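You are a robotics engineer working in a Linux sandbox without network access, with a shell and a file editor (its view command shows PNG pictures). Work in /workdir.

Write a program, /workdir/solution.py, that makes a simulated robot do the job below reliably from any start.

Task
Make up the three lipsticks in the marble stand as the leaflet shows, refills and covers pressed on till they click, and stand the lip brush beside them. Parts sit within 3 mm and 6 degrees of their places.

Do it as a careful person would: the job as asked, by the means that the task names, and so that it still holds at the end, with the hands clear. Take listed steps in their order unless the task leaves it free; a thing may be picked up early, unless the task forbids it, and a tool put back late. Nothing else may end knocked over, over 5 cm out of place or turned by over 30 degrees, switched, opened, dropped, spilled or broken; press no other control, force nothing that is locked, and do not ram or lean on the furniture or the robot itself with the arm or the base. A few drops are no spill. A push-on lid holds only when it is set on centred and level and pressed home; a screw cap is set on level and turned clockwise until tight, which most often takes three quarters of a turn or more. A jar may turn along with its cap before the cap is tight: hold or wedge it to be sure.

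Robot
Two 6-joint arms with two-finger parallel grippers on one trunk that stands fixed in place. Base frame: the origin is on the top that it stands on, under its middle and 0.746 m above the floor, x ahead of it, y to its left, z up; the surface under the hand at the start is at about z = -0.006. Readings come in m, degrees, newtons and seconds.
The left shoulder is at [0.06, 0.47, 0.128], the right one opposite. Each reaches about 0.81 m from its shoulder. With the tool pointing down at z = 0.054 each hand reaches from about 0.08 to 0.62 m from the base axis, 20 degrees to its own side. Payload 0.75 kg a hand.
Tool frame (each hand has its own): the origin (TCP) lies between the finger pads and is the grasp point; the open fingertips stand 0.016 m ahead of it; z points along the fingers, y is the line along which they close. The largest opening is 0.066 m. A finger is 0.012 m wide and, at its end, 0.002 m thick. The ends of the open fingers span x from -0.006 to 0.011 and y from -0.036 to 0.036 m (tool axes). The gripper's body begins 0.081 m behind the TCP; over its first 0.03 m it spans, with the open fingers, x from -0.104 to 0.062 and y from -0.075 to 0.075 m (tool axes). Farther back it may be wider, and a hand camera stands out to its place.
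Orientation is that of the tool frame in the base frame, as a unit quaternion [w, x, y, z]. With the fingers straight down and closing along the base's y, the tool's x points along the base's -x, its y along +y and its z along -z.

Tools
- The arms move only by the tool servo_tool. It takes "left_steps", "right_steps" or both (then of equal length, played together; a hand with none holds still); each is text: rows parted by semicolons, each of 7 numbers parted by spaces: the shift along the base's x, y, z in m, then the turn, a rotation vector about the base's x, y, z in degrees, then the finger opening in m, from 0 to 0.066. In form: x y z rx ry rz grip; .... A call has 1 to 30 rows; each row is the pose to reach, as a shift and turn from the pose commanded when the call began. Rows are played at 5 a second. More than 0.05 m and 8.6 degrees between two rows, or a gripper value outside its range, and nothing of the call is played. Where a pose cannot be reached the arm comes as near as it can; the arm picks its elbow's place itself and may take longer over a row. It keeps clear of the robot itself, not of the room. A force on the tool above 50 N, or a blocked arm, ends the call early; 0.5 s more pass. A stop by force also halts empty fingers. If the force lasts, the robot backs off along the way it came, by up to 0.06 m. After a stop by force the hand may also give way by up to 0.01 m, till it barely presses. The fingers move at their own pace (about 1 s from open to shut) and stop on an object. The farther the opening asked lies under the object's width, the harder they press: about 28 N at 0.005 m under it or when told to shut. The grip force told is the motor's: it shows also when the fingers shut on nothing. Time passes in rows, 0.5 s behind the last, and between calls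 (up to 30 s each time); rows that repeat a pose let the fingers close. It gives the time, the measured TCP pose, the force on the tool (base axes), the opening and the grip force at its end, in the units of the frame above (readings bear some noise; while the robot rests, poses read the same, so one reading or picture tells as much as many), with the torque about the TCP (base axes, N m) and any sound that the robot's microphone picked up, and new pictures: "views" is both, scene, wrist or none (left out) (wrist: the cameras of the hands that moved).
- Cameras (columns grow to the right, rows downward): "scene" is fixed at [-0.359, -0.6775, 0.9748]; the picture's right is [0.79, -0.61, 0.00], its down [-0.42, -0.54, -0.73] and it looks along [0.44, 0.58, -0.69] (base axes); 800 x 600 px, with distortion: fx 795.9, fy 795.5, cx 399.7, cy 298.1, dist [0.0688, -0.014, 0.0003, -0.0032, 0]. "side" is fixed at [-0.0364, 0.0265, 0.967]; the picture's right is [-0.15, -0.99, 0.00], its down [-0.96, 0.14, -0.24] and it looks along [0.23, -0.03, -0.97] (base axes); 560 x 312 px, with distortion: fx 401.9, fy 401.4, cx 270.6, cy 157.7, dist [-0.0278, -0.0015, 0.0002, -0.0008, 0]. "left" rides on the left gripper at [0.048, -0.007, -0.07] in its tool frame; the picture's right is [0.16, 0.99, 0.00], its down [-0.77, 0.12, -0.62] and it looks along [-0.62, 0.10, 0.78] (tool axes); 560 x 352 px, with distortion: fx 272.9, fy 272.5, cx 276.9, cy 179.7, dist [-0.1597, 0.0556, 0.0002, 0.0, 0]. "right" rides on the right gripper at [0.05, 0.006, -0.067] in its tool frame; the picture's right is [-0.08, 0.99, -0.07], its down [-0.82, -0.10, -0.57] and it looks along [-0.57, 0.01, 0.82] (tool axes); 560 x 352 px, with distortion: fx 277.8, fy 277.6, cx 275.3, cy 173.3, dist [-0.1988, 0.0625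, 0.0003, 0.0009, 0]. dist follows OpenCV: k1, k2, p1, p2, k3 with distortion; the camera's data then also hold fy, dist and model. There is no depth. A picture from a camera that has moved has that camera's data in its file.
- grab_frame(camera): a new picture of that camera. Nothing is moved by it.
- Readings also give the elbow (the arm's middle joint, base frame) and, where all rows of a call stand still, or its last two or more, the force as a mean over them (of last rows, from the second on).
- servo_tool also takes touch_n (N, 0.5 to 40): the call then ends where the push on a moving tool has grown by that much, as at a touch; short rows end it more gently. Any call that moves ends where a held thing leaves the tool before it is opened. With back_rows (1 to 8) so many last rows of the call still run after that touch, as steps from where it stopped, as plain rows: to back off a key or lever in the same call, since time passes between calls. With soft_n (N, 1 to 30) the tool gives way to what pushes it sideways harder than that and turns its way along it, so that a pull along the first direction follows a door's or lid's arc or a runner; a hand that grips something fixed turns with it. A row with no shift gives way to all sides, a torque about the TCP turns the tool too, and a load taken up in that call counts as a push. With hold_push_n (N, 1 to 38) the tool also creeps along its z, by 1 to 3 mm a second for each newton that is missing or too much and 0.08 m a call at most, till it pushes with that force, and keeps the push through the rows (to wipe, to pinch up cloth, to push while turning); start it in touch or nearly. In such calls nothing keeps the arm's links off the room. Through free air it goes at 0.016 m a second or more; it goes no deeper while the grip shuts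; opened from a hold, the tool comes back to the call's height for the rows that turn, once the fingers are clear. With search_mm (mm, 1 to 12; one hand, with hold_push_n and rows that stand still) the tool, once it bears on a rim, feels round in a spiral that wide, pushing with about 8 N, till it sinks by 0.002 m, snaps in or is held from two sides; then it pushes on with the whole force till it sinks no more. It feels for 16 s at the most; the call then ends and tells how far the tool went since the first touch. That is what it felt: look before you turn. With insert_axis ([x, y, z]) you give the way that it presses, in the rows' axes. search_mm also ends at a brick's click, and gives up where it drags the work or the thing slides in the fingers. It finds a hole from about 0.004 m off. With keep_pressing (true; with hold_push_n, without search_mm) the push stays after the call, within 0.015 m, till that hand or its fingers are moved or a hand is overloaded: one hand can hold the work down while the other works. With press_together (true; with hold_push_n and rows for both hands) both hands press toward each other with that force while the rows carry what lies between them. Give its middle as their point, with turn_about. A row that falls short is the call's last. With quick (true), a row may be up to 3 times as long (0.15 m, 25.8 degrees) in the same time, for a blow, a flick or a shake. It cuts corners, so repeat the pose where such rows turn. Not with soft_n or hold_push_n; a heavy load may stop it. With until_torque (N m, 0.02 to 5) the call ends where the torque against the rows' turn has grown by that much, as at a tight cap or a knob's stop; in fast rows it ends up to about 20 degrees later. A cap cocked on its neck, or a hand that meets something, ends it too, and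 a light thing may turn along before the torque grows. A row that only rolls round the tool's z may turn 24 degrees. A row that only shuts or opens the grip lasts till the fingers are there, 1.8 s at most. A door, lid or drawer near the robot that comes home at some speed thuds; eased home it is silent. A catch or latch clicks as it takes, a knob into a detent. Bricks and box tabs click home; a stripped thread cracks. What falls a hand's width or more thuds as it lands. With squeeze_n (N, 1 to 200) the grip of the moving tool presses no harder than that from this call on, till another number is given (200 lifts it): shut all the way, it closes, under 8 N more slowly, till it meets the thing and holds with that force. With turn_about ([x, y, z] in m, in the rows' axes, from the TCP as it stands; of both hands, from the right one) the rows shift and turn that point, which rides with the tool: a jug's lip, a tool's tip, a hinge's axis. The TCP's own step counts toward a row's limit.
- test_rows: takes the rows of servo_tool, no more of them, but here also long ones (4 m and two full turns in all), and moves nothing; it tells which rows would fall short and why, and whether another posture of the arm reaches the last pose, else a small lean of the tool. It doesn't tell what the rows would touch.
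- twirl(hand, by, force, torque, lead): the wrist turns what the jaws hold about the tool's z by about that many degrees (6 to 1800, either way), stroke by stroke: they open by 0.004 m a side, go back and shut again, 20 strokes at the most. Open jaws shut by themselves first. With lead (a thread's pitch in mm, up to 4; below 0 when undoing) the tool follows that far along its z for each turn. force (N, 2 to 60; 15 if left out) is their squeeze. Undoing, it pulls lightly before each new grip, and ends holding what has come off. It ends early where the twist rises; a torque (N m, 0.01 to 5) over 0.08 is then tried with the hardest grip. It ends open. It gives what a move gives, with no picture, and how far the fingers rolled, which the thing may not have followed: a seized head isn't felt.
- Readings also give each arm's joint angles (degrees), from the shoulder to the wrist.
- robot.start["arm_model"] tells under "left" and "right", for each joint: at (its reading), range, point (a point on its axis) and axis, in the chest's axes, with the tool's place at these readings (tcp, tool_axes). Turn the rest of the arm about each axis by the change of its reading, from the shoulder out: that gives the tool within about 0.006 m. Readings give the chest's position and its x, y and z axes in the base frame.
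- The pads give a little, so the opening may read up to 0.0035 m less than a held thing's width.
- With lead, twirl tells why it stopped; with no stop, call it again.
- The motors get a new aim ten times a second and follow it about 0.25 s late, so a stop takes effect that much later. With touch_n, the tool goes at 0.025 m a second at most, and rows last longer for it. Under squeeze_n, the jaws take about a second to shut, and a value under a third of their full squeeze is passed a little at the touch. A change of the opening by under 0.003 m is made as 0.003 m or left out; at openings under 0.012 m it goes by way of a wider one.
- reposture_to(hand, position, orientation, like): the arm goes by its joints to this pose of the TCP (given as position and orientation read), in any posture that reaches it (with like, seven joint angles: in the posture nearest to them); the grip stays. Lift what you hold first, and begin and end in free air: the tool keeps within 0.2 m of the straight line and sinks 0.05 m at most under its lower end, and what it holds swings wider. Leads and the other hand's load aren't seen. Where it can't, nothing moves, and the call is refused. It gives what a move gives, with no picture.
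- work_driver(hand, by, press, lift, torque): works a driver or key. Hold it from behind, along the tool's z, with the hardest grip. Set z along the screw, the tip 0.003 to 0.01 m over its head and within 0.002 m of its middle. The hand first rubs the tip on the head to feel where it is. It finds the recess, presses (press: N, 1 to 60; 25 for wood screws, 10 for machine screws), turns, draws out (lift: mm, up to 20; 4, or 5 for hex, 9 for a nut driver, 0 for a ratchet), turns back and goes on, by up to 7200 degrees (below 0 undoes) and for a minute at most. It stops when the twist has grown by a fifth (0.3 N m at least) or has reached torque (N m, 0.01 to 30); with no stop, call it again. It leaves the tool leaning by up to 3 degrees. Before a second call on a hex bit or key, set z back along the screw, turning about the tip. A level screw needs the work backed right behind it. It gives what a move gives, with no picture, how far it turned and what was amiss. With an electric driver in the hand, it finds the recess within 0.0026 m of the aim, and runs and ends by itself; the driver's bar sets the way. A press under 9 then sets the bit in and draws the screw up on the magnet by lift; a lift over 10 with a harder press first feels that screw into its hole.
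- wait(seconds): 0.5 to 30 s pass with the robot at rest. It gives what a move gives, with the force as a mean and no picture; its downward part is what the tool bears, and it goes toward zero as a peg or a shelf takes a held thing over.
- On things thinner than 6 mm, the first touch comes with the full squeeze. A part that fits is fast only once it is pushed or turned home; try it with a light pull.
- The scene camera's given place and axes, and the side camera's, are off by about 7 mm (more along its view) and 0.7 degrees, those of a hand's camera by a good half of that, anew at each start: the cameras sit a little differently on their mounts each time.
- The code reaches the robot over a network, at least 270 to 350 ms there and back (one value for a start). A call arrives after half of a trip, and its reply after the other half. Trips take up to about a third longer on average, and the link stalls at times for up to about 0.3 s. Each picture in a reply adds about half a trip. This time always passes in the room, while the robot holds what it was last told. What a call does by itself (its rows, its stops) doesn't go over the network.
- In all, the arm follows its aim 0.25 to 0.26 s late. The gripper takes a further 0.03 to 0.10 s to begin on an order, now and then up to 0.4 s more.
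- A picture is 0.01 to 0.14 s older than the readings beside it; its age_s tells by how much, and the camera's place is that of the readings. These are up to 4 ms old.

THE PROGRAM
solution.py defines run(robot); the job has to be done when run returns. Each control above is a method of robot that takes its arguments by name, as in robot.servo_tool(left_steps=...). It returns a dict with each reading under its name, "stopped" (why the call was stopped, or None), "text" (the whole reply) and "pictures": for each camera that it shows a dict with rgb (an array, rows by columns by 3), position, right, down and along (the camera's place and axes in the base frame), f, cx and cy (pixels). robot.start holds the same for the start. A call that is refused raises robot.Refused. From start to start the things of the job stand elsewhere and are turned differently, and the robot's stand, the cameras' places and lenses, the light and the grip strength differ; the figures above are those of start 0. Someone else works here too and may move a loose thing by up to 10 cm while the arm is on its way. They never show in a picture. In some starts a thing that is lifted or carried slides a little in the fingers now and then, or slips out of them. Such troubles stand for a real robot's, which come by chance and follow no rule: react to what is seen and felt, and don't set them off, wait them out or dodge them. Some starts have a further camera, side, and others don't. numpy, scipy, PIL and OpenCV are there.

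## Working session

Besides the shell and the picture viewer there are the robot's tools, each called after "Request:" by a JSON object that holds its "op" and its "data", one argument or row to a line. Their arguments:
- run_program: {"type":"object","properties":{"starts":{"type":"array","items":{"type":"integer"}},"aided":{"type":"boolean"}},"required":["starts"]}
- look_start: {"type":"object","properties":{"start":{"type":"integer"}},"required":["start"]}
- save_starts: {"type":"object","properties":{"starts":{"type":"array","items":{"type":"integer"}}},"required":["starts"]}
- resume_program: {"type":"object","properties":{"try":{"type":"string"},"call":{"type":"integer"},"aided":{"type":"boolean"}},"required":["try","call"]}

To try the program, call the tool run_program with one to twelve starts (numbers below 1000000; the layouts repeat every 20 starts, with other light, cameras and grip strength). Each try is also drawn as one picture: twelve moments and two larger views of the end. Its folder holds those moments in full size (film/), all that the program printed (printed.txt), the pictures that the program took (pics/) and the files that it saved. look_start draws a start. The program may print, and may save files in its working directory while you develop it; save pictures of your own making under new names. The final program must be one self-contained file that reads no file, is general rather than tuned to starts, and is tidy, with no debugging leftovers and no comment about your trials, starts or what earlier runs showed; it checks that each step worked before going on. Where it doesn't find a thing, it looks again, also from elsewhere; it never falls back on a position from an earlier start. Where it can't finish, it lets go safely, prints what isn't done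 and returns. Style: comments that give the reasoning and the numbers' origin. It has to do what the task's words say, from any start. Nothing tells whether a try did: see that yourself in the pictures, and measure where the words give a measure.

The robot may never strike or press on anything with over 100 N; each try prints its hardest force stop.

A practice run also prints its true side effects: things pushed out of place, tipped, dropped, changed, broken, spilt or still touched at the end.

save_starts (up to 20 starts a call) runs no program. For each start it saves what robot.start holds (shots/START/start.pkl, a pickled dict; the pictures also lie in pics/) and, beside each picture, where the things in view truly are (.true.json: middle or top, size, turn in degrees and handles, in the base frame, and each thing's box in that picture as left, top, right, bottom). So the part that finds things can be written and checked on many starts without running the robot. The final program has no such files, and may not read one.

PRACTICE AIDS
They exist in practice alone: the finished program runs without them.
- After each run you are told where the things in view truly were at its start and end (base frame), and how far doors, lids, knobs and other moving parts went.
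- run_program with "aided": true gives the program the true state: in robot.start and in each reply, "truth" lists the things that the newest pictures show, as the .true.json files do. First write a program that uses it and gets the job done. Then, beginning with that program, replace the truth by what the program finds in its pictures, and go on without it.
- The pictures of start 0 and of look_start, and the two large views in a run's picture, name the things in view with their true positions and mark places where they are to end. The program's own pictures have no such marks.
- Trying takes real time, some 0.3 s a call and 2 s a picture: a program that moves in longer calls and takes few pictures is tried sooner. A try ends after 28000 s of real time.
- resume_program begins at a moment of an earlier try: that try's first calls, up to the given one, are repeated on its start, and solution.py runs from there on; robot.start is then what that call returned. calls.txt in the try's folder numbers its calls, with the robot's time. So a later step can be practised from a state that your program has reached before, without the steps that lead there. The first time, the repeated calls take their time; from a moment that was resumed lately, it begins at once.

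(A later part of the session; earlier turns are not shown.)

```bash
cd /workdir && cat src/40_pictures.py src/45_fitting.py src/50_stand.py
```

```text
# ---------------------------------------------------------------------------
# Pictures
# ---------------------------------------------------------------------------

class Picture:
    """One picture. That of a hand camera keeps the joint angles it was taken
    at, so that its pose improves with the arm's calibration."""

    def __init__(self, data, arm=None):
        self.rgb = cv2.GaussianBlur(data["rgb"].astype(np.float32), (0, 0), 0.7)
        self.focal = np.array([data["f"], data.get("fy", data["f"])])
        self.centre = np.array([data["cx"], data["cy"]])
        self.distortion = data.get("dist", np.zeros(5))
        self.camera = told_camera(data)
        self.arm = arm
        self.clear = np.ones(self.rgb.shape[:2], np.uint8)
        if arm:
            self.joints = backward(shifted(self.camera @ inverse(arm.told_mount), -arm.shoulder))
            self.gap = arm.gap
            self.place()

    def place(self):
        """Take the camera's pose from the arm, and blank out the fingers."""
        tool = self.arm.tool_at(self.joints)
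        self.camera = tool @ self.arm.mount
        left, right = (self.covered_by(carry(tool, (FINGER + [0, self.gap / 2, 0]) * [1, side, 1]))
                       for side in (-1, 1))
        self.clear = (~(left | right)).astype(np.uint8)

    def covered_by(self, points):
        """The pixels within 4 px of the hull of these points."""
        mask = np.zeros(self.rgb.shape[:2], np.uint8)
        cv2.fillConvexPoly(mask, cv2.convexHull(self.project(points).astype(np.int32)), 1)
        return cv2.dilate(mask, np.ones((9, 9))) > 0

    @property
    def eye(self):
        return self.camera[:3, 3]

    @property
    def white(self):
        return self.arm.white

    def project(self, points, camera=None):
        local = carry(inverse(self.camera if camera is None else camera), points)
        depth = np.maximum(local[..., 2], MM)
        x, y = local[..., 0] / depth, local[..., 1] / depth
        k1, k2, p1, p2, k3 = self.distortion
        # The lens polynomial holds within the picture only (its corners are at r2 < 3).
        r2 = np.minimum(x * x + y * y, 3)
        gain = 1 + r2 * (k1 + r2 * (k2 + r2 * k3)) + 2 * np.clip(p1 * y + p2 * x, -0.1, 0.1)
        return np.stack([x * gain + p2 * r2, y * gain + p1 * r2], -1) * self.focal + self.centre

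    def colours(self, pixels):
        return sample(self.rgb, pixels, cv2.BORDER_REPLICATE)

    def shows(self, pixels):
        return sample(self.clear, pixels, cv2.BORDER_CONSTANT) > 0


def told_camera(data):
    axes = Rotation.from_matrix(np.c_[data["right"], data["down"], data["along"]])
    return pose(data["position"], axes.as_matrix())


def sample(image, pixels, border):
    """The image's values at any array of pixel places."""
    flat = np.clip(pixels, -9, 9999).astype(np.float32).reshape(-1, 2)
    padded = np.pad(flat, ((0, 512 - len(flat) % 512), (0, 0))).reshape(-1, 512, 2)
    values = cv2.remap(image, padded, None, cv2.INTER_LINEAR, borderMode=border)
    return values.reshape(-1, *image.shape[2:])[:len(flat)].reshape(
        pixels.shape[:-1] + image.shape[2:])


def tint(shades):
    """Red and blue against green, as logarithms: the same in light and in shadow."""
    red, green, blue = np.moveaxis(np.log(shades + 0.04), -1, 0)
    return red - green, blue - green


def ramp(value, zero, one):
    return np.clip((value - zero) / (one - zero), 0, 1)


def whiteness(shades):
    return ramp(np.hypot(*tint(shades)), 0.14, 0.05) * ramp(shades[..., 1], 0.25, 0.4)


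def paint_likeness(shades):
    """From 0 to 1 for lacquer, wax, gold and black. Shades are relative to the
    marble. Wood has a little more red than green, and less blue."""
    red, blue = tint(shades)
    lit = ramp(shades.max(-1), 0.08, 0.14)
    cool = ramp(np.maximum(blue - 2 * red, -2 * red), 0.08, 0.2) * lit
    wax = ramp(red + 1.2 * blue, 0.2, 0.35) * ramp(red - 0.4 * blue, 0, 0.08) * lit
    return np.array([np.maximum(cool, whiteness(shades)), wax, ramp(blue, -0.1, -0.3) * (1 - wax),
                     ramp(shades.max(-1), 0.4, 0.2) * (1 - wax)])


# ---------------------------------------------------------------------------
# Fitting a shape's edges to pictures
# ---------------------------------------------------------------------------

STEP = 0.5  # px between the samples across an edge


class Outline:
    """A thing's edge points in one picture, and the contrast across each of
    them, up to `reach` pixels to either side."""

    def __init__(self, thing, picture, others, reach):
        self.thing, self.picture, self.others = thing, picture, others
        nominal, directions, sorts = thing.marks_seen_from(picture.eye, others)
        pixels = picture.project(thing.point(nominal))
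        shown = picture.shows(pixels)
        seen, painted = shown & (sorts <= SHARP), shown & (sorts > SHARP)
        self.shades, self.paints = picture.colours(pixels[painted]) / picture.white, sorts[painted]
        self.nominal, self.pixels = nominal[seen], pixels[seen]
        points = thing.point(self.nominal)
        slopes = (picture.project(points[:, None] + 1e-5 * np.eye(3)) - self.pixels[:, None]) / 1e-5
        along = np.einsum("nk,nkj->nj", directions[seen], slopes)
        self.across = unit(along[:, ::-1] * [1, -1])
        per_shift = np.einsum("nkj,nj->nk", slopes, self.across)
        # Pixels that each point moves across its edge for a twist of the thing.
        self.rates = np.c_[per_shift, np.cross(points - thing.place, per_shift)]
        offsets = np.arange(-reach - STEP, reach + 1.5 * STEP, STEP)
        crossing = self.pixels[:, None] + self.across[:, None] * offsets[:, None]
        one, two = (picture.colours(crossing + side * unit(along)[:, None]) for side in (-0.75, 0.75))
        colours = (one + two) / 2
        self.contrast = edge_contrast(colours[:, 2:] - colours[:, :-2], (two - one)[:, 1:-1] / 1.5,
                                      length(colours).mean(1, keepdims=True))

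    def shades_beside(self):
        """Shades 2 mm outside the outline, where no known thing accounts for them."""
        eye, points = self.picture.eye, self.thing.point(self.nominal)
        aside = 2 * MM * unit(self.rates[:, :3])
        points = np.r_[points + aside, points - aside]
        for thing in (self.thing, *self.others):
            points = points[~thing.hides(eye, 3 * points - 2 * eye, MM)]
        pixels = self.picture.project(points)
        return self.picture.colours(pixels[self.picture.shows(pixels)]) / self.picture.white


def edge_contrast(across, along, brightness):
    """How much more the colour changes across a line than along it. 1 is just
    above grain and wood stripes: per pixel, 2 grey levels and 3 % of the brightness."""
    return np.maximum(length(across) - length(along), 0) / (2 + 0.03 * brightness)


def sureness(contrast):
    """From 0 to 1, so that one glaring edge cannot outvote several plain ones."""
    return contrast ** 2 / (1 + contrast ** 2)


def nearest_edges(contrast, expected, tolerance):
    """For each point, the offset (px) of the likeliest edge, and its sureness."""
    offsets = (np.arange(contrast.shape[1]) - contrast.shape[1] // 2)[1:-1] * STEP
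    before, here, after = contrast[:, :-2], contrast[:, 1:-1], contrast[:, 2:]
    likely = ((here > before) & (here >= after)) * sureness(here) * np.exp(
        -0.5 * ((offsets - expected[:, None]) / tolerance) ** 2)
    best = np.arange(len(here)), likely.argmax(1)
    bend = np.maximum(2 * here[best] - before[best] - after[best], 1e-6)
    fine = np.clip((after[best] - before[best]) / (2 * bend), -0.5, 0.5)
    return offsets[best[1]] + STEP * fine, likely[best]


def search_edges(contrast, rates, start):
    """The step (in units of the doubt) that lays most points on edges. Random
    trials close in on it, so a nearer but wrong edge does not catch the fit."""
    chance = np.random.default_rng(0)
    rows, middle = np.arange(len(rates)), contrast.shape[1] // 2
    best = np.zeros(rates.shape[1])
    for width in (1, 0.6, 0.35, 0.2, 0.1):
        blur = max(0.7, 0.25 * width * np.median(length(rates))) / STEP
        support = gaussian_filter1d(maximum_filter1d(sureness(contrast), round(blur) | 1), blur)
        trials = best + np.r_[[0 * best], chance.normal(0, width, (300, len(best)))]
        columns = np.clip(np.rint(trials @ rates.T / STEP).astype(int) + middle, 0, 2 * middle)
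        scores = support[rows, columns].mean(1) - 0.002 * ((start + trials) ** 2).sum(1)
        best = trials[scores.argmax()]
    return best


def fit(thing, pictures, doubt, others=(), searches=1):
    """The thing moved to where its edges match the pictures best; its `match`
    tells how well. Each column of `doubt` is a twist by which it may be off."""
    amounts = np.zeros(doubt.shape[1])
    for stage in range(searches + 2):
        found = thing.at(nudged(thing.pose, doubt @ amounts))
        outlines = [Outline(found, p, others, 24 if stage < searches else 4) for p in pictures]
        if sum(len(o.pixels) for o in outlines) < 8:
            return found
        rates = np.concatenate([o.rates for o in outlines]) @ doubt
        contrast = np.concatenate([o.contrast for o in outlines])
        if stage < searches:
            amounts += search_edges(contrast, rates, amounts)
            continue
        # Points of one edge err together, so each counts as if it were 1 px unsure.
        step = 0 * amounts
        for tolerance in (1.5, 1.2, 0.9, 0.9):
            offsets, weights = nearest_edges(contrast, rates @ step, tolerance)
            weighted = rates.T * weights
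            step = np.linalg.solve(weighted @ rates + np.eye(len(step)), weighted @ offsets - amounts)
        amounts += step
    found = thing.at(nudged(thing.pose, doubt @ amounts))
    found.match = weights.mean()
    rate_paint(found, outlines)
    return found


def rate_paint(thing, outlines):
    """Note the thing's shade, and count into its match whether its paints are
    where they belong, and not just outside its outline."""
    shades = np.concatenate([o.shades for o in outlines])
    paints = np.concatenate([o.paints for o in outlines])
    if not len(paints):
        return
    agreement = paint_likeness(shades)[paints - LACQUER, np.arange(len(paints))].mean()
    if paints.min() <= WAX:
        thing.shade = np.median(shades[paints == paints.min()], axis=0)
        beside = np.concatenate([o.shades_beside() for o in outlines])
        agreement -= 2 * paint_likeness(beside)[paints.min() - LACQUER].sum() / (len(beside) + 9)
    thing.match += (0.5 if thing.kind == "refill" else 0.25) * (agreement - thing.match)


def doubt_of(level=0.0, height=0.0, tilt=0.0, yaw=0.0):
    """Doubts in mm and degrees, as `fit` takes them."""
    spread = np.array([level * MM, level * MM, height * MM, tilt * DEG, tilt * DEG, yaw * DEG])
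    return np.diag(spread)[:, spread > 0]


def best_of(things):
    return max(things, key=lambda thing: thing.match, default=None)


# ---------------------------------------------------------------------------
# Finding the stand and the rack
# ---------------------------------------------------------------------------

def top_face(kind, x, y):
    """Whether these points (mm) lie on a block's top and not in its holes."""
    if kind == "rack":
        half, holes = RACK_HALF, [np.hypot(x - at, y) < 7 for at in RACK_HOLES]
    else:
        half, holes = STAND_HALF, [np.maximum(abs(x - at), abs(y)) < 13 for at in POCKETS]
        holes.append(np.hypot(x - BRUSH_HOLE, y) < 6)
    return (abs(x) < half[0]) & (abs(y) < half[1]) & ~np.any(holes, axis=0)


def spot_block(kind, pictures, top, sizes):
    """Where the pictures look most like a block whose top is at height `top`.

    They are laid onto that plane and searched for a face that is brighter than
    its holes and than its shaded sides. Marble stands out from wood in blue."""
    cell = 2 * MM
    xs, ys = np.arange(-0.1, 0.7, cell), np.arange(-0.45, 0.45, cell)
    inflow = np.zeros((len(xs), len(ys)), np.float32)
    for picture in pictures:
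        pixels = picture.project(lattice(xs, ys, [top])).reshape(len(xs), len(ys), 2)
        light = np.log(picture.colours(pixels)[..., 2 if kind == "stand" else 0] + 20)
        slope = np.stack(np.gradient(cv2.GaussianBlur(light, (0, 0), 1)), -1)
        slope *= (picture.shows(pixels) / (length(slope) + 0.06))[..., None]
        # Summed over a face, this is how much of its border brightens inward.
        inflow -= np.gradient(slope[..., 0], axis=0) + np.gradient(slope[..., 1], axis=1)
    span = np.arange(-52, 53) * cell
    best = (-np.inf,)
    for size, yaw in itertools.product(sizes, np.arange(0, 360, 4) * DEG):
        x, y, _ = (lattice(span, span, [0]) @ rot_z(yaw) / (size * MM)).T
        face = top_face(kind, x, y).reshape(len(span), -1).astype(np.float32)
        scores = cv2.matchTemplate(inflow, face, cv2.TM_CCORR)
        i, j = np.unravel_index(scores.argmax(), scores.shape)
        best = max(best, (scores[i, j] / size, xs[i] - span[0], ys[j] - span[0], yaw, size))
    _, x, y, yaw, size = best
    return Thing(kind, pose([x, y, top], rot_z(yaw)), size)


def spot_stand(picture, top, sizes):
    """The stand as one uncalibrated picture has it. Its two ends look much
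    alike, so it is fitted both ways round."""
    rough = spot_block("stand", [picture], top, sizes)
    ways = rough, rough.at(rough.pose @ pose(axes=rot_z(np.pi)))
    return best_of(fit(way, [picture], stand_doubt(way, picture), searches=2) for way in ways)


def stand_doubt(stand, picture):
    """A single picture fixes the line of sight, but less so the distance and tilt."""
    return np.c_[doubt_of(1.5, 1.5, 2.5, 2), np.r_[8 * MM * unit(stand.place - picture.eye), 0, 0, 0]]


def marble_colour(stand, picture):
    """What white looks like to this camera."""
    pixels = picture.project(stand.point(lattice(np.arange(-80, 81, 5), [-28, -21, 21, 28], [0]) * MM))
    return np.median(picture.colours(pixels)[picture.shows(pixels)], axis=0)
```

```bash
cd /workdir && cat src/52_parts.py src/53_leaflet.py src/55_calibration.py src/60_arm.py
```

```text
# ---------------------------------------------------------------------------
# Finding the small parts: seeds where the pictures agree on a paint or on sharp
# detail, then a search through the ways in which a part can rest there.
# ---------------------------------------------------------------------------

def resting_ways(kind):
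    """Axes of a part that stands, leans on a board's edge, lies or is upside down."""
    ways = {"case": ((0, 90, 15), (15, 360, 20), (90, 360, 15), (180, 90, 15)),
            "cover": ((0, 90, 15), (90, 360, 10), (180, 90, 15)),
            "refill": ((0, 1, 1), (90, 360, 10)),
            "brush": ((0, 1, 1), (90, 360, 6))}[kind]
    return [rot_z(yaw * DEG) @ rot_y(tilt * DEG)
            for tilt, period, step in ways for yaw in range(0, period, step)]


def edge_cues(rgb, count=8):
    """Sureness of an edge at each pixel, for `count` directions across it."""
    down, right = np.gradient(rgb, axis=(0, 1))
    brightness = cv2.blur(length(rgb), (9, 9))
    return np.array([sureness(edge_contrast(c * right + s * down, c * down - s * right, brightness))
                     for c, s, _ in spokes(2 * count)[:count].astype(np.float32)])


class Patch:
    """What a picture shows round a place, at about 1.2 mm to a pixel, as cues:
    eight directions of edges and the four paints."""
    HALF = 64

    def __init__(self, picture, place):
        self.picture, self.middle = picture, picture.project(place)
        self.zoom = 1.2 * MM * picture.focal[0] / length(place - picture.eye)
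        span = np.arange(-self.HALF, self.HALF + 1)
        pixels = self.middle + self.zoom * np.stack(np.meshgrid(span, span), -1)
        rgb = picture.colours(pixels)
        # Edges are widened to bridge the search's steps. Less than the usual share
        # of a cue counts against a pose; what is out of sight counts for nothing.
        edges = [cv2.GaussianBlur(cv2.dilate(cue, None), (0, 0), 0.8) for cue in edge_cues(rgb)]
        self.cues = (np.r_[edges, paint_likeness(rgb / picture.white)] - 0.3) * picture.shows(pixels)

    def _index(self, points):
        column, row = np.rint((self.picture.project(points) - self.middle) / self.zoom).astype(int).T
        return row * self.cues.shape[2] + column

    def support(self, thing, shifts, others):
        """The mean cue under the thing's marks, for each shift of it."""
        nominal, directions, sorts = thing.marks_seen_from(self.picture.eye, others)
        points = thing.point(nominal)
        along = self.picture.project(points + MM * directions) - self.picture.project(points)
        across = np.rint(heading(along.T) / np.pi * 8).astype(int) + 4
        cue = np.where(sorts <= SHARP, across % 8, 8 + sorts - LACQUER)
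        start = cue * self.cues[0].size + self.cues[0].size // 2 + self._index(points)
        moves = self._index(thing.place + shifts) - self._index(thing.place)
        return self.cues.take(start + moves[:, None], mode="clip").sum(1) / (len(points) + 5)


def views_of(place, pictures, others, most=7):
    """The nearest pictures that show a place from above."""
    around = place + spokes(4) * 12 * MM
    good = [p for p in pictures if p.shows(p.project(around)).all() and unit(p.eye - place)[2] > 0.35
            and not any(other.hides(p.eye, around).all() for other in others)]
    return sorted(good, key=lambda p: length(p.eye - place))[:most]


def floor_under(points, table, blocks):
    """The height of the table, or of the stand's or rack's top, under each point."""
    floor = np.full(points.shape[:-1], table)
    for block in blocks:
        if block.kind in ("stand", "rack"):
            inside = points * [1, 1, 0] + UP * (block.place[2] - 5 * MM)
            floor = np.where(block.distance(inside) < -4 * MM, block.place[2], floor)
    return floor


def recognise(kinds, place, size, pictures, table, others):
    """The part of one of these kinds that fits best within 12 mm of a place."""
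    pictures = views_of(place, pictures, others)
    if len(pictures) < 2:
        return None
    others = [other for other in others if other.distance(place) < 60 * MM]
    floor = floor_under(place, table, others)
    patches = [Patch(picture, place) for picture in pictures[:5]]
    level = np.arange(-12.5, 13, 2.5)
    shifts = lattice(level, level, [0, BOARD / 2, BOARD]) * MM
    found = []
    for kind in kinds:
        guesses = []
        for axes in resting_ways(kind):
            # The seed of a refill is in its coloured end, that of the brush in its handle.
            middle = place + axes[:, 2] * {"refill": -9, "brush": 15}.get(kind, 0) * MM
            guess = Thing(kind, pose(middle, axes), size)
            guess.pose[2, 3] += floor - guess.skin[:, 2].min()
            support = sum(patch.support(guess, shifts, others) for patch in patches)
            guesses.append((support.max(), guess.at(shifted(guess.pose, shifts[support.argmax()]))))
        guesses.sort(key=lambda guess: -guess[0])
        found += [fit(guess, pictures, doubt_of(1.5, 2, 4, 5), others) for _, guess in guesses[:6]]
    # A part neither floats nor sinks into anything.
    best = best_of(part for part in found
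                   if -3 * MM < part.skin[:, 2].min() - floor < (BOARD + 4) * MM
                   and not any(part.overlaps(other) for other in others))
    return best and best_of([best, fit(best, pictures, doubt_of(1, 1.5, 6, 4), others)])


def seeds(pictures, table, blocks):
    """(kinds, place) for each spot above the table at which the pictures agree."""
    # Cue, its height in mm, the kinds it points to, blur in cells, how many at most.
    # A standing white case takes on the table's tint; its collar's detail gives it away.
    searches = ((0, 14, ("case", "cover"), 2, 8), (1, 8, ("refill",), 1.5, 4), (1, 38, ("refill",), 1, 1),
                (2, 6, ("brush",), 1.5, 2), (3, 39, ("case",), 1, 5))
    xs, ys = np.arange(0, 0.6, 3 * MM), np.arange(-0.42, 0.42, 3 * MM)
    ground = lattice(xs, ys, [0])
    ground[:, 2] = floor_under(ground, table, blocks)
    votes, voters = np.zeros((2, len(searches), len(ground)))
    for picture in pictures:
        cues = seed_cues(picture, blocks)
        for row, (cue, height, *_) in enumerate(searches):
            points = ground + UP * height * MM
            pixels = picture.project(points)
            seen = picture.shows(pixels) & (unit(picture.eye - points)[:, 2] > 0.45)
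            for block in blocks:
                seen[seen] = ~block.hides(picture.eye, points[seen], 2 * MM)
            votes[row, seen] += sample(cues[cue], pixels[seen], cv2.BORDER_REPLICATE)
            voters[row] += seen
    found = []
    for (_, _, kinds, blur, most), share in zip(searches, votes / np.maximum(voters + 0.5, 3)):
        share = gaussian_filter(share.reshape(len(xs), -1), blur)
        peaks = np.flatnonzero((share == maximum_filter(share, 15)) & (share > 0.25))
        found += [(kinds, ground[i] + UP * 12 * MM)
                  for i in sorted(peaks, key=lambda i: -share.flat[i])[:most]]
    return found


def seed_cues(picture, blocks):
    """Lacquer, wax, black and detail at each pixel, where nothing known explains them."""
    shades = picture.rgb / picture.white
    lacquer, wax, _, black = paint_likeness(shades)
    # Corners and rims have edges in all directions; wood stripes in only one.
    detail = 5 * np.min([cv2.GaussianBlur(cue, (0, 0), 5) for cue in edge_cues(picture.rgb, 4)], 0)
    cues = np.array([lacquer, wax, black * (1 - lacquer), np.minimum(detail, 1)], np.float32)
    for block in blocks:
        known = picture.covered_by(block.skin)
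        cues[2:, known] = 0
        if block.kind == "stand":
            cues[0, known] -= whiteness(shades[known])
        elif block.kind != "rack":
            cues[:2, known] = 0
    return cues


def racked_parts(rack, pictures):
    """The refills and the brush that stand in the rack's holes."""
    parts = []
    for x in RACK_HOLES:
        standing = [Thing(kind, pose(rack.point(np.array([x, 0, HALF_LENGTH[kind] - RACK_DEPTH]) * MM)),
                          rack.size) for kind in ("refill", "brush")]
        views = views_of(standing[0].place, pictures, ())
        parts.append(best_of(fit(part, views, doubt_of(1, 1, 2), [rack]) for part in standing))
    return [part for part in parts if part.match > 0.5]


def find_parts(pictures, size, table, known):
    """The loose parts that the pictures show, the best match for each spot."""
    found = [recognise(kinds, place, size, pictures, table, known)
             for kinds, place in seeds(pictures, table, known)]
    parts = []
    for part in sorted(filter(None, found), key=lambda part: -part.match):
        if part.match > 0.2 and not any(part.overlaps(other) for other in parts):
            parts.append(part)
    return parts


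# ---------------------------------------------------------------------------
# The leaflet
# ---------------------------------------------------------------------------

def spot_leaflet(pictures, table):
    """The leaflet, as a white sheet that faces the robot with wood before and beside its foot."""
    upright = pose(axes=rot_z(-np.pi / 2) @ rot_x(LEAFLET_SLOPE)) @ pose([0, LEAFLET_HALF[1] * MM, 0])
    across = np.arange(-195, 196, 39)
    paper = carry(upright, lattice(across, [-141, -125, -40], [0]) * MM)
    wood = np.r_[lattice([-12, -30], across, [0]), lattice([0, 15, 30, 45], [-230, 230], [0])] * MM
    feet = lattice(np.arange(0.25, 0.65, 0.01), np.arange(-0.3, 0.3, 0.015), [table])
    whites = [whiteness(p.rgb / p.white).astype(np.float32) - 0.4 for p in pictures]
    best = (-np.inf,)
    for yaw in np.arange(-24, 25, 3) * DEG:
        scores = 0
        for picture, white in zip(pictures, whites):
            for sign, points in ((1, paper), (-1, wood)):
                pixels = picture.project(feet[:, None] + points @ rot_z(yaw).T)
                scores += sign * sample(white * picture.clear, pixels, cv2.BORDER_CONSTANT).sum(1)
        best = max(best, (scores.max(), yaw, scores.argmax()))
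    return Thing("leaflet", pose(feet[best[2]], rot_z(best[1])) @ upright)


def drawn_shades(leaflet, picture, places, half):
    """The ink at these places of the sheet against its paper; None if they are not in sight."""
    span = np.linspace(-half, half, 15)
    spots = np.c_[places, np.zeros(len(places))][:, None] + lattice(span, span, [0])
    inked = picture.project(leaflet.point(spots * MM))
    blank = picture.project(leaflet.point((spots + [0, 25 if places[0][1] > 0 else 43, 0]) * MM))
    if not (picture.shows(inked).all() and picture.shows(blank).all()):
        return None
    paper = np.median(picture.colours(blank), axis=(0, 1))
    # A drawn refill is thin: the fifth of the spot with the least green is its ink.
    return [ink[ink[:, 1] <= np.percentile(ink[:, 1], 20)].mean(0) / paper
            for ink in picture.colours(inked)]


# ---------------------------------------------------------------------------
# Calibration. The hands truly lie degrees off their readings, but steadily so:
# the arms learn their errors from pictures of the stand taken from all sides.
# ---------------------------------------------------------------------------

# How far each unknown may be off, after the robot's description.
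ARM_DOUBT = np.r_[[2.5 * DEG] * 6,                  # the joints' zeros
                  [5 * MM] * 3, [0.4 * DEG] * 3,    # the camera on its bracket
                  [2 * MM] * 3, [0.5 * DEG] * 3]    # the arm's foot
STAND_DOUBT = np.r_[[100 * MM] * 3, 10 * DEG, 0.1]  # its place, yaw and size


def calibrate(arms, sightings, stand):
    """Set the arms' errors from (picture, stand as fitted in it alone) pairs.
    Returns the stand, and by how many pixels each picture still misses it."""
    marks = []
    for picture, seen in sightings:
        outline = Outline(seen, picture, (), 4)
        offsets, weights = nearest_edges(outline.contrast, np.zeros(len(outline.pixels)), 1.2)
        # The top's outer border is its one crisp edge; the pockets are chamfered.
        crisp = (weights > 0.3) & (outline.nominal[:, 2] == 0) & (
            (abs(outline.nominal[:, :2]) / MM > np.subtract(STAND_HALF, 1)).any(1))
        pixels = outline.pixels + outline.across * offsets[:, None]
        marks.append((picture, outline.nominal[crisp], pixels[crisp], outline.across[crisp]))

    def apply(amounts):
        for arm, errors in zip(arms, amounts[5:].reshape(len(arms), -1) * ARM_DOUBT):
            arm.zeros = errors[:6]
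            arm.mount = nudged(arm.told_mount, errors[6:12])
            arm.foot = nudged(pose(arm.shoulder), errors[12:])
        *shift, yaw, growth = amounts[:5] * STAND_DOUBT
        return Thing("stand", nudged(stand.pose, np.r_[shift, 0, 0, yaw]), stand.size + growth)

    def misses(amounts):
        placed = apply(amounts)
        return [((p.project(placed.point(nominal), p.arm.tool_at(p.joints) @ p.arm.mount) - pixels)
                 * across).sum(1) for p, nominal, pixels, across in marks]

    def cost(amounts):
        # Misses of over half a pixel weigh less, so that a wrong picture stands out.
        off = np.concatenate(misses(amounts))
        return np.r_[2 * off / (1 + (off / 0.5) ** 2) ** 0.3, amounts]

    start = np.zeros(len(STAND_DOUBT) + len(arms) * len(ARM_DOUBT))
    best = least_squares(cost, start, ftol=1e-4, max_nfev=60).x
    return apply(best), np.array([np.percentile(np.r_[abs(off), 9], 75) for off in misses(best)])


# ---------------------------------------------------------------------------
# An arm
# ---------------------------------------------------------------------------

class Arm:
    def __init__(self, robot, side):
        self.robot, self.side = robot, side
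        model, chest = robot.start["arm_model"][side], np.round(robot.start["chest position"], 3)
        self.shoulder = chest + model["point"][1]
        tool_axes = Rotation.from_matrix(np.transpose(model["tool_axes"])).as_matrix()
        self.told_mount = (inverse(pose(chest + model["tcp"], tool_axes))
                           @ told_camera(robot.start["pictures"][side]))
        self.zeros, self.mount, self.foot = np.zeros(6), self.told_mount, pose(self.shoulder)
        self.gap = 0.066
        self.white = np.full(3, 160.0)

    def tool_at(self, joints):
        return self.foot @ forward(joints + self.zeros)
```

```bash
cd /workdir && cat dev/e4.py dev/u.py dev/t13.py dev/t20.py dev/t21.py dev/mock0.py
```

```text
import pickle
SH={'left':np.array([.06,.47,.128]),'right':np.array([.06,-.47,.128])}
HP=np.r_[lattice([0],[-.036,.036],[.016]),[[.07,0,-.07],[.07,0,-.1]],lattice([-.104],[-.025,.025],[-.08,-.13]),lattice([-.035,.035],[-.075,0,.075],[-.07,-.13]),lattice([-.03,.03],[-.03,.03],[-.17,-.22])]
class Bot:
    def __init__(s,robot):
        s.r=robot; s.last=robot.start; s.log=[]; s.grip={h:.066 for h in SH}
        s.aim={h:s.q(h)-np.radians([0,.6,.2,0,.2,0]) for h in SH}; s.rec(robot.start,'start')
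        lf=things(robot.start,'leaflet')[0]; s.Lf=pose([*lf['centre'][:2],-.005],rot_z(lf['yaw']*DEG))@pose([0,-.0965,0],rot_x(62*DEG))
    def q(s,h):
        a=s.last[h+'_joint angles']; g=-1 if h=='left' else 1
        return np.radians([g*a[0],a[1],a[3],g*a[4],a[5],g*a[6]])
    def rec(s,r,tag):
        if 't' in r: s.last=r
        d=dict(r); d['tag']=tag; s.log.append(d); return r
    def room(s,h,q):
        P=carry(forward(q),HP)+SH[h]; Q=carry(inverse(s.Lf),P)
        return min(P[:,2].min()-.105,length(P[:,:2]).min()-.05,length(Q-np.clip(Q,[-.21,0,-.1],[.21,.3,0])).min()-.01)
    def free(s,h,qs):
        m=min(.02,s.room(h,qs[0])-.003)
        return all(s.room(h,a+(b-a)*t)>m for a,b in zip(qs,qs[1:]) for t in np.linspace(0,1,25))
    def ok(s,h,T):
        q=backward(shifted(T,-SH[h])); return joint_margin(q)>.02 and s.room(h,q)>.03
    def go(s,h,T,tag='',views=None):
        q1=backward(shifted(T,-SH[h])) if T.ndim==2 else T
        if T.ndim==2 and not s.ok(h,T): print('skip',tag); return False
        sag=np.radians([0,.8,.4,0,.2,0]); q0=s.aim[h]+sag
        tuck=lambda q:np.r_[q[0],np.radians([-15,100,0,90]),q[5]]
        for way in ([q0,q1],[q0,tuck((q0+q1)/2),q1],[q0,tuck(q0),q1],[q0,tuck(q1),q1],[q0,tuck(q0),tuck(q1),q1]):
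            if tag=='show' or s.free(h,way): break
        else: print('no way',tag); return False
        P=[forward(s.aim[h])]
        for a,b in zip(way,way[1:]):
            n=1
            while True:
                Q=[forward(a-sag+(b-a)*t) for t in np.arange(n+1)/n]; W=np.array([twist_between(c,d) for c,d in zip(Q,Q[1:])])
                if length(W[:,:3]).max()<.045 and length(W[:,3:]).max()<.145: break
                n+=1
            P+=Q[1:]
        P.append(P[-1]); s.aim[h]=q1-sag
        while len(P)>1:
            rows=';'.join(' '.join('%.5f'%v for v in [*(twist_between(P[0],T)/[1,1,1,DEG,DEG,DEG]),s.grip[h]]) for T in P[1:31]); P=P[30:]
            k={h+'_steps':rows}
            if views and len(P)<=1: k['views']=views
            r=s.rec(s.r.servo_tool(**k),tag); s.log[-1]['aim']=dict(s.aim)
            if r["stopped"]: raise Trouble(tag+r["stopped"])
        return True
def things(r,name):
    T=r['truth']; T=T['things'] if isinstance(T,dict) else T
    return [t for t in T if name in t['name']]
def look_pose(c,yaw,tilt,dist,side=0):
    R=pointing_down(yaw*DEG,tilt*DEG)@rot_x(side*DEG)
    return pose(c-R@[-.38,0,.925]*dist-R@[.05,0,-.07],R)
def look(b,h,c,yaw,tilt,d,tag):
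    c=np.array(c,float)
    for extra in (0,10,20,30,40):
        T=pose(c,turn(np.cross(UP,unit(SH[h]-c))*extra*DEG))@shifted(look_pose(c,yaw,tilt,d+extra*.0008),-c)
        if b.ok(h,T) and b.go(h,T,tag+' '+h,'wrist'): return
    print('no view',tag,h)
def run(robot):
    b=Bot(robot)
    try:
        st=things(robot.start,'marble')[0]; c=np.array(st['centre']); c[2]=st['foot_top_z'][1]
        park={'left':pose([.28,.47,.25],pointing_down(0)),'right':pose([.28,-.47,.25],pointing_down(0))}
        for h in SH: assert b.go(h,park[h],'park')
        r=b.rec(robot.grab_frame(camera='scene'),'scene')
        for h,g in (('left',-1),('right',1)):
            look(b,h,[.24,-g*.28,0],g*90,20,.33,'survey'); look(b,h,[.24,-g*.17,0],g*90,20,.33,'survey'); look(b,h,[.24,0,0],g*90,0,.38,'over')
            rng=np.random.default_rng(0); C=[]
            while len(C)<150:
                T=look_pose(c+np.r_[rng.uniform(-.02,.02,2),0],rng.uniform(-180,180),rng.uniform(-20,50),rng.uniform(.2,.3),rng.uniform(-30,30))
                if b.ok(h,T): C.append(T)
            Q=backward(shifted(np.array(C),-SH[h]))*[2,2,1.5,1.5,1.5,.7]; pick=[0]
            while len(pick)<9: pick.append(length(Q[:,None]-Q[pick]).min(1).argmax())
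            for i in sorted(pick,key=lambda i:Q[i,5]): b.go(h,C[i],'cal '+h,'wrist')
            for x,y,yaw in ((.36,-g*.06,0),(.36,-g*.2,g*20),(.18,-g*.2,g*170),(.25,-g*.2,-g*80)): look(b,h,[x,y,0],yaw,15,.28,'survey')
            for u,v,d in ((0,.13,.34),(.05,.19,.22),(.12,.07,.26))[:3 if h=='right' else 1]: look(b,h,carry(b.Lf,[u,v,0]),g*15,-(25 if v>.1 else 10),d,'leaf')
            T=pose([.22,-g*.12,.17],pointing_down(g*90*DEG,20*DEG))
            for gap in (.024,0.012):
                b.grip[h]=gap; b.go(h,T); b.go(h,T,'finger '+h,'wrist')
            b.grip[h]=.066
            assert b.go(h,park[h],'park')
        if abs(c[0]-.226)<.002:
            b.grip['left']=.024; b.go('left',np.radians([-76,0,90,0,0,0]))
            for roll in (0,-45,-90,-135,-165,90):
                b.go('left',np.radians([-76,26,106,0,-42,roll]),'show')
                b.go('right',pose([.2,-.13,.31],pointing_down(90*DEG,12*DEG)),'other right','wrist')
    finally: pickle.dump(b.log,open('log.pkl','wb'))
import json,pickle,numpy as np,cv2
from scipy.spatial.transform import Rotation as Ro
def load(s):
    d=pickle.load(open(f'/workdir/shots/{s}/start.pkl','rb'))
    T={}
    for c in d['pictures']:
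        for t in json.load(open(f'/workdir/shots/{s}/pics/000_{c}.true.json'))['things']:
            T[(t['name'],tuple(t['centre']))]=t
    return d,list(T.values())
def proj(p,X):
    R=np.array([p['right'],p['down'],p['along']]); Y=(np.asarray(X)-p['position'])@R.T
    x=Y[...,0]/Y[...,2]; y=Y[...,1]/Y[...,2]; r2=x*x+y*y; k1,k2,p1,p2,k3=p['dist']
    g=1+k1*r2+k2*r2*r2
    xd=x*g+2*p1*x*y+p2*(r2+2*x*x); yd=y*g+p1*(r2+2*y*y)+2*p2*x*y
    return np.stack([p['f']*xd+p['cx'],p['fy']*yd+p['cy']],-1)
def save(n,im): cv2.imwrite(f'/workdir/v/{n}.png',np.ascontiguousarray(im[...,::-1]) if im.ndim==3 else im)
def grid(ims,n):
    h=max(i.shape[0] for i in ims); w=max(i.shape[1] for i in ims); r=-(-len(ims)//n)
    o=np.zeros((r*h,n*w,3),np.uint8)
    for k,i in enumerate(ims): o[k//n*h:k//n*h+i.shape[0],k%n*w:k%n*w+i.shape[1]]=i if i.ndim==3 else i[...,None]
    return o
def logs(s,run='007'): return pickle.load(open(f'/workdir/runs/{run}_start{s}/log.pkl','rb'))
def tagged(L,word): return [(d,h,p) for d in L if word in d['tag'] for h,p in d['pictures'].items()]
def gam(im,g=.6): return (255*(np.clip(im,0,255)/255.)**g).astype(np.uint8)
np.set_printoptions(suppress=True,linewidth=200,precision=4)
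DATA=(5,0,1,2,3,7,8,12,14,17)
class Stub:
    def __init__(s,st): s.start=st
def draw(p,things,z=1,others=(),box=None,g=1):
    from lib import Outline
    im=cv2.resize(gam(p.rgb,g),None,fx=z,fy=z,interpolation=cv2.INTER_CUBIC)
    cs,_=cv2.findContours(cv2.resize(1-p.clear,None,fx=z,fy=z),cv2.RETR_LIST,1); cv2.drawContours(im,cs,-1,(255,0,255))
    for t in things:
        for u in Outline(t,p,[o for o in others if o is not t],2).pixels: cv2.circle(im,tuple(int(round((v+.5)*z-.5)) for v in u),int(z>2),(0,255,0),-1)
    if box is not None:
        c=(p.project(box[0])+.5)*z-.5; im=cv2.getRectSubPix(im,(box[1],box[1]),tuple(float(round(v)) for v in c))
    return im
def world(s):
    """calibrated arms, stand and all hand pictures of data run s"""
    import lib
    L=logs(s); cal,S,size=pickle.load(open(f'/tmp/cal{s}.pkl','rb')); arms={h:lib.Arm(Stub(L[0]),h) for h in cal}; P=[]
    for h,a in arms.items(): a.zeros,a.mount,a.foot=cal[h]
    for d in L:
        for h,p in d['pictures'].items():
            if h in arms: arms[h].gap=d[h+'_finger_gap']; P.append(lib.Picture(p,arms[h])); P[-1].tag=d['tag']; P[-1].raw=p['rgb']
    S=lib.Thing('stand',S,size)
    for a in arms.values(): a.white=np.median([lib.marble_colour(S,p) for p in P if p.tag=='cal '+a.side],0)
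    return arms,S,P
from u import *
from lib import *
import time
for s in DATA:
    L=logs(s); st=[t for t in load(s)[1] if 'marble' in t['name']][0]
    arms=[Arm(Stub(L[0]),h) for h in ('right','left')]
    P=[Picture(p,a) for a in arms for d,_,p in tagged(L,'over '+a.side)+tagged(L,'cal '+a.side)]
    stand=spot_stand(P[0],.024,(.94,1,1.06)); stand.pose[:3,:3]=rot_z(heading(stand.pose[:3,0]))
    S=[(p,spot_stand(p,stand.pose[2,3],[stand.size])) for p in P]; S=[x for x in S if x[1].match>.45]; t0=time.time()
    while True:
        f,m=calibrate(arms,S,stand)
        if m.max()<1: break
        print('drop',m.max().round(1)); S.pop(m.argmax())
    for p in P: p.place()
    S=[(p,fit(f,[p],stand_doubt(f,p)/3,searches=0)) for p in P]; S=[x for x in S if x[1].match>.45]
    stand,m=calibrate(arms,S,f)
    print(s,len(S),'miss %.2f %.2f'%(m.mean(),m.max()),'stand err',((stand.pose[:3,3]-[*st['centre'][:2],st['foot_top_z'][1]])*1e3).round(1),'%.1f'%(stand.size*170-st['size'][0]*1e3),'%.1fs'%(time.time()-t0),*[(twist_between(pose(a.shoulder),a.foot)/np.repeat([MM,DEG],3)).round(1) for a in arms])
    pickle.dump(({a.side:(a.zeros,a.mount,a.foot) for a in arms},stand.pose,stand.size),open(f'/tmp/cal{s}.pkl','wb'))
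from u import *
from lib import *
import time,sys
f3=lambda c:'(%.2f %.2f %.2f)'%(*tint(c),c[1])
for s in DATA:
    arms,S,P=world(s); T=load(s)[1]; st=[t for t in T if 'marble' in t['name']][0]; off=S.place-[*st['centre'][:2],st['foot_top_z'][1]]; table=S.place[2]-.03*S.size
    lf=[t for t in T if 'leaflet' in t['name']][0]; Lf=pose([*lf['centre'][:2],lf['foot_top_z'][0]]+off,rot_z(lf['yaw']*DEG))@pose([0,-.0965,0],rot_x(62*DEG))@pose([0,.1525,0])
    L=logs(s); a=Arm(Stub(L[0]),'right'); U=[Picture(p,a) for d,h,p in tagged(L,'over right')+tagged(L,'survey right')[1:2]]; a.white=marble_colour(spot_stand(U[0],.024,[1]),U[0])
    r=spot_leaflet(U,-.006); t0=time.time()
    V=[p for p in P if p.tag[:3] in('sur','ove')]; l=spot_leaflet(V,table); l=fit(l,V,doubt_of(10,2,1,2),[S],2)
    e=lambda l:(twist_between(Lf,l.pose)[[0,1,5]]/[MM,MM,DEG]).round()
    rk=fit(spot_block('rack',V,table+.02*S.size,[S.size]),V,doubt_of(2,1,0,2),[S]); tr=[t for t in T if 'rack' in t['name']][0]
    print(s,'rough',e(r),'fine',e(l),'%.2f'%l.match,'rack %.2f'%rk.match,((rk.place-off-[*tr['centre'][:2],tr['foot_top_z'][1]])*1e3).round(1),'%.1fs'%(time.time()-t0))
    for pl,hf in((DRAWN_COVERS,5),(DRAWN_REFILLS,8)):
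      for p in [p for p in P if 'leaf' in p.tag][:3]:
        c=drawn_shades(fit(l,[p],doubt_of(2,2,.5,.5)),p,pl,hf)
        if c: print('   ',*map(f3,c),end='')
        if c and hf==5: break
    print()
    pickle.dump((l.pose,rk.pose),open(f'/tmp/blocks{s}.pkl','wb'))
from u import *
from lib import *
import time,sys
from multiprocessing import Pool
f3=lambda c:'(%.2f %.2f %.2f)'%(*tint(c),c[1])
def one(s):
    cv2.setNumThreads(1)
    arms,S,P=world(s); T=load(s)[1]; st=[t for t in T if 'marble' in t['name']][0]; off=S.place-[*st['centre'][:2],st['foot_top_z'][1]]; table=S.place[2]-.03*S.size
    l,rk=pickle.load(open(f'/tmp/blocks{s}.pkl','rb')); B=[S,Thing('leaflet',l),Thing('rack',rk,S.size)]
    V=[p for p in P if p.tag[:3] in('sur','ove')]; t0=time.time()
    R=racked_parts(B[2],V); F=R+find_parts(V,S.size,table,B+R+[Thing('pole',pose([0,0,table]))]+[Thing('foot',pose([.06,y,table])) for y in(-.47,.47)]); o=f'{s} %.0fs'%(time.time()-t0); pickle.dump([(f.kind,f.pose) for f in F if f.match>.35],open(f'/tmp/ref{s}.pkl','wb'))
    for t in sorted(T,key=lambda t:t['name']):
        kind=t['name'].split()[-1]
        if kind not in('case','cover','refill','brush'): continue
        c=t['centre']+off; f=min(F,key=lambda f:length(f.place-c),default=None)
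        if f is None or length(f.place-c)>.025: o+=f' | MISS {kind} {t["tilt"]}'; continue
        F.remove(f); o+=' | %s%s %.2f e%.0f t%d/%d'%(kind[:2],'' if kind==f.kind else '!!'+f.kind,f.match,length(f.place-c)*1e3,lean(f.pose)/DEG,t['tilt'])+(f3(f.shade) if len(sys.argv)>1 and kind in sys.argv[1] else '')
    return o+' || '+' '.join('%s %.2f %s'%(f.kind,f.match,f.place.round(2)) for f in F if f.match>.25)
with Pool(2) as p:
    for o in p.imap(one,DATA): print(o)
from u import *
import sys; sys.path.insert(0,'..')
from solution import *
class Mock:
    def __init__(s,n):
        s.start,T=load(n); s.start['truth']=T; s.T={}
        for h in SH:
            q=s.start[h+'_orientation']; s.T[h]=pose(s.start[h+'_position'],Ro.from_quat(q[1:]+q[:1]).as_matrix())
        lf=things(s.start,'leaflet')[0]; s.Lf=pose([*lf['centre'][:2],-.005],rot_z(lf['yaw']*DEG))@pose([0,-.0965,0],rot_x(62*DEG)); s.m=[9,9,9]
    def grab_frame(s,camera): return dict(stopped=None,pictures={})
    def servo_tool(s,views=None,**k):
        for h in SH:
            if h+'_steps' in k:
                T0=s.T[h]
                for r in k[h+'_steps'].split(';'):
                    s.T[h]=nudged(T0,np.array(r.split(),float)[:6]*[1,1,1,DEG,DEG,DEG])
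                    P=carry(s.T[h],np.r_[[[0,0,.016],[.06,0,-.07]],lattice([-.104],[-.02,.02],[-.08,-.13]),lattice([-.03,.03],[-.075,.075],[-.08,-.13])])
                    Q=carry(inverse(s.Lf),P); d=length(Q-np.clip(Q,[-.21,0,-1],[.21,.3,0]))
                    s.m=np.minimum(s.m,[P[:,2].min(),length(P[:,:2]).min(),d.min()])
        return dict(s.start,pictures={})
for n in (5,0,1,2,3,7,8,12,14,17):
    m=Mock(n); run(m); print(n,np.round(m.m,3))
```

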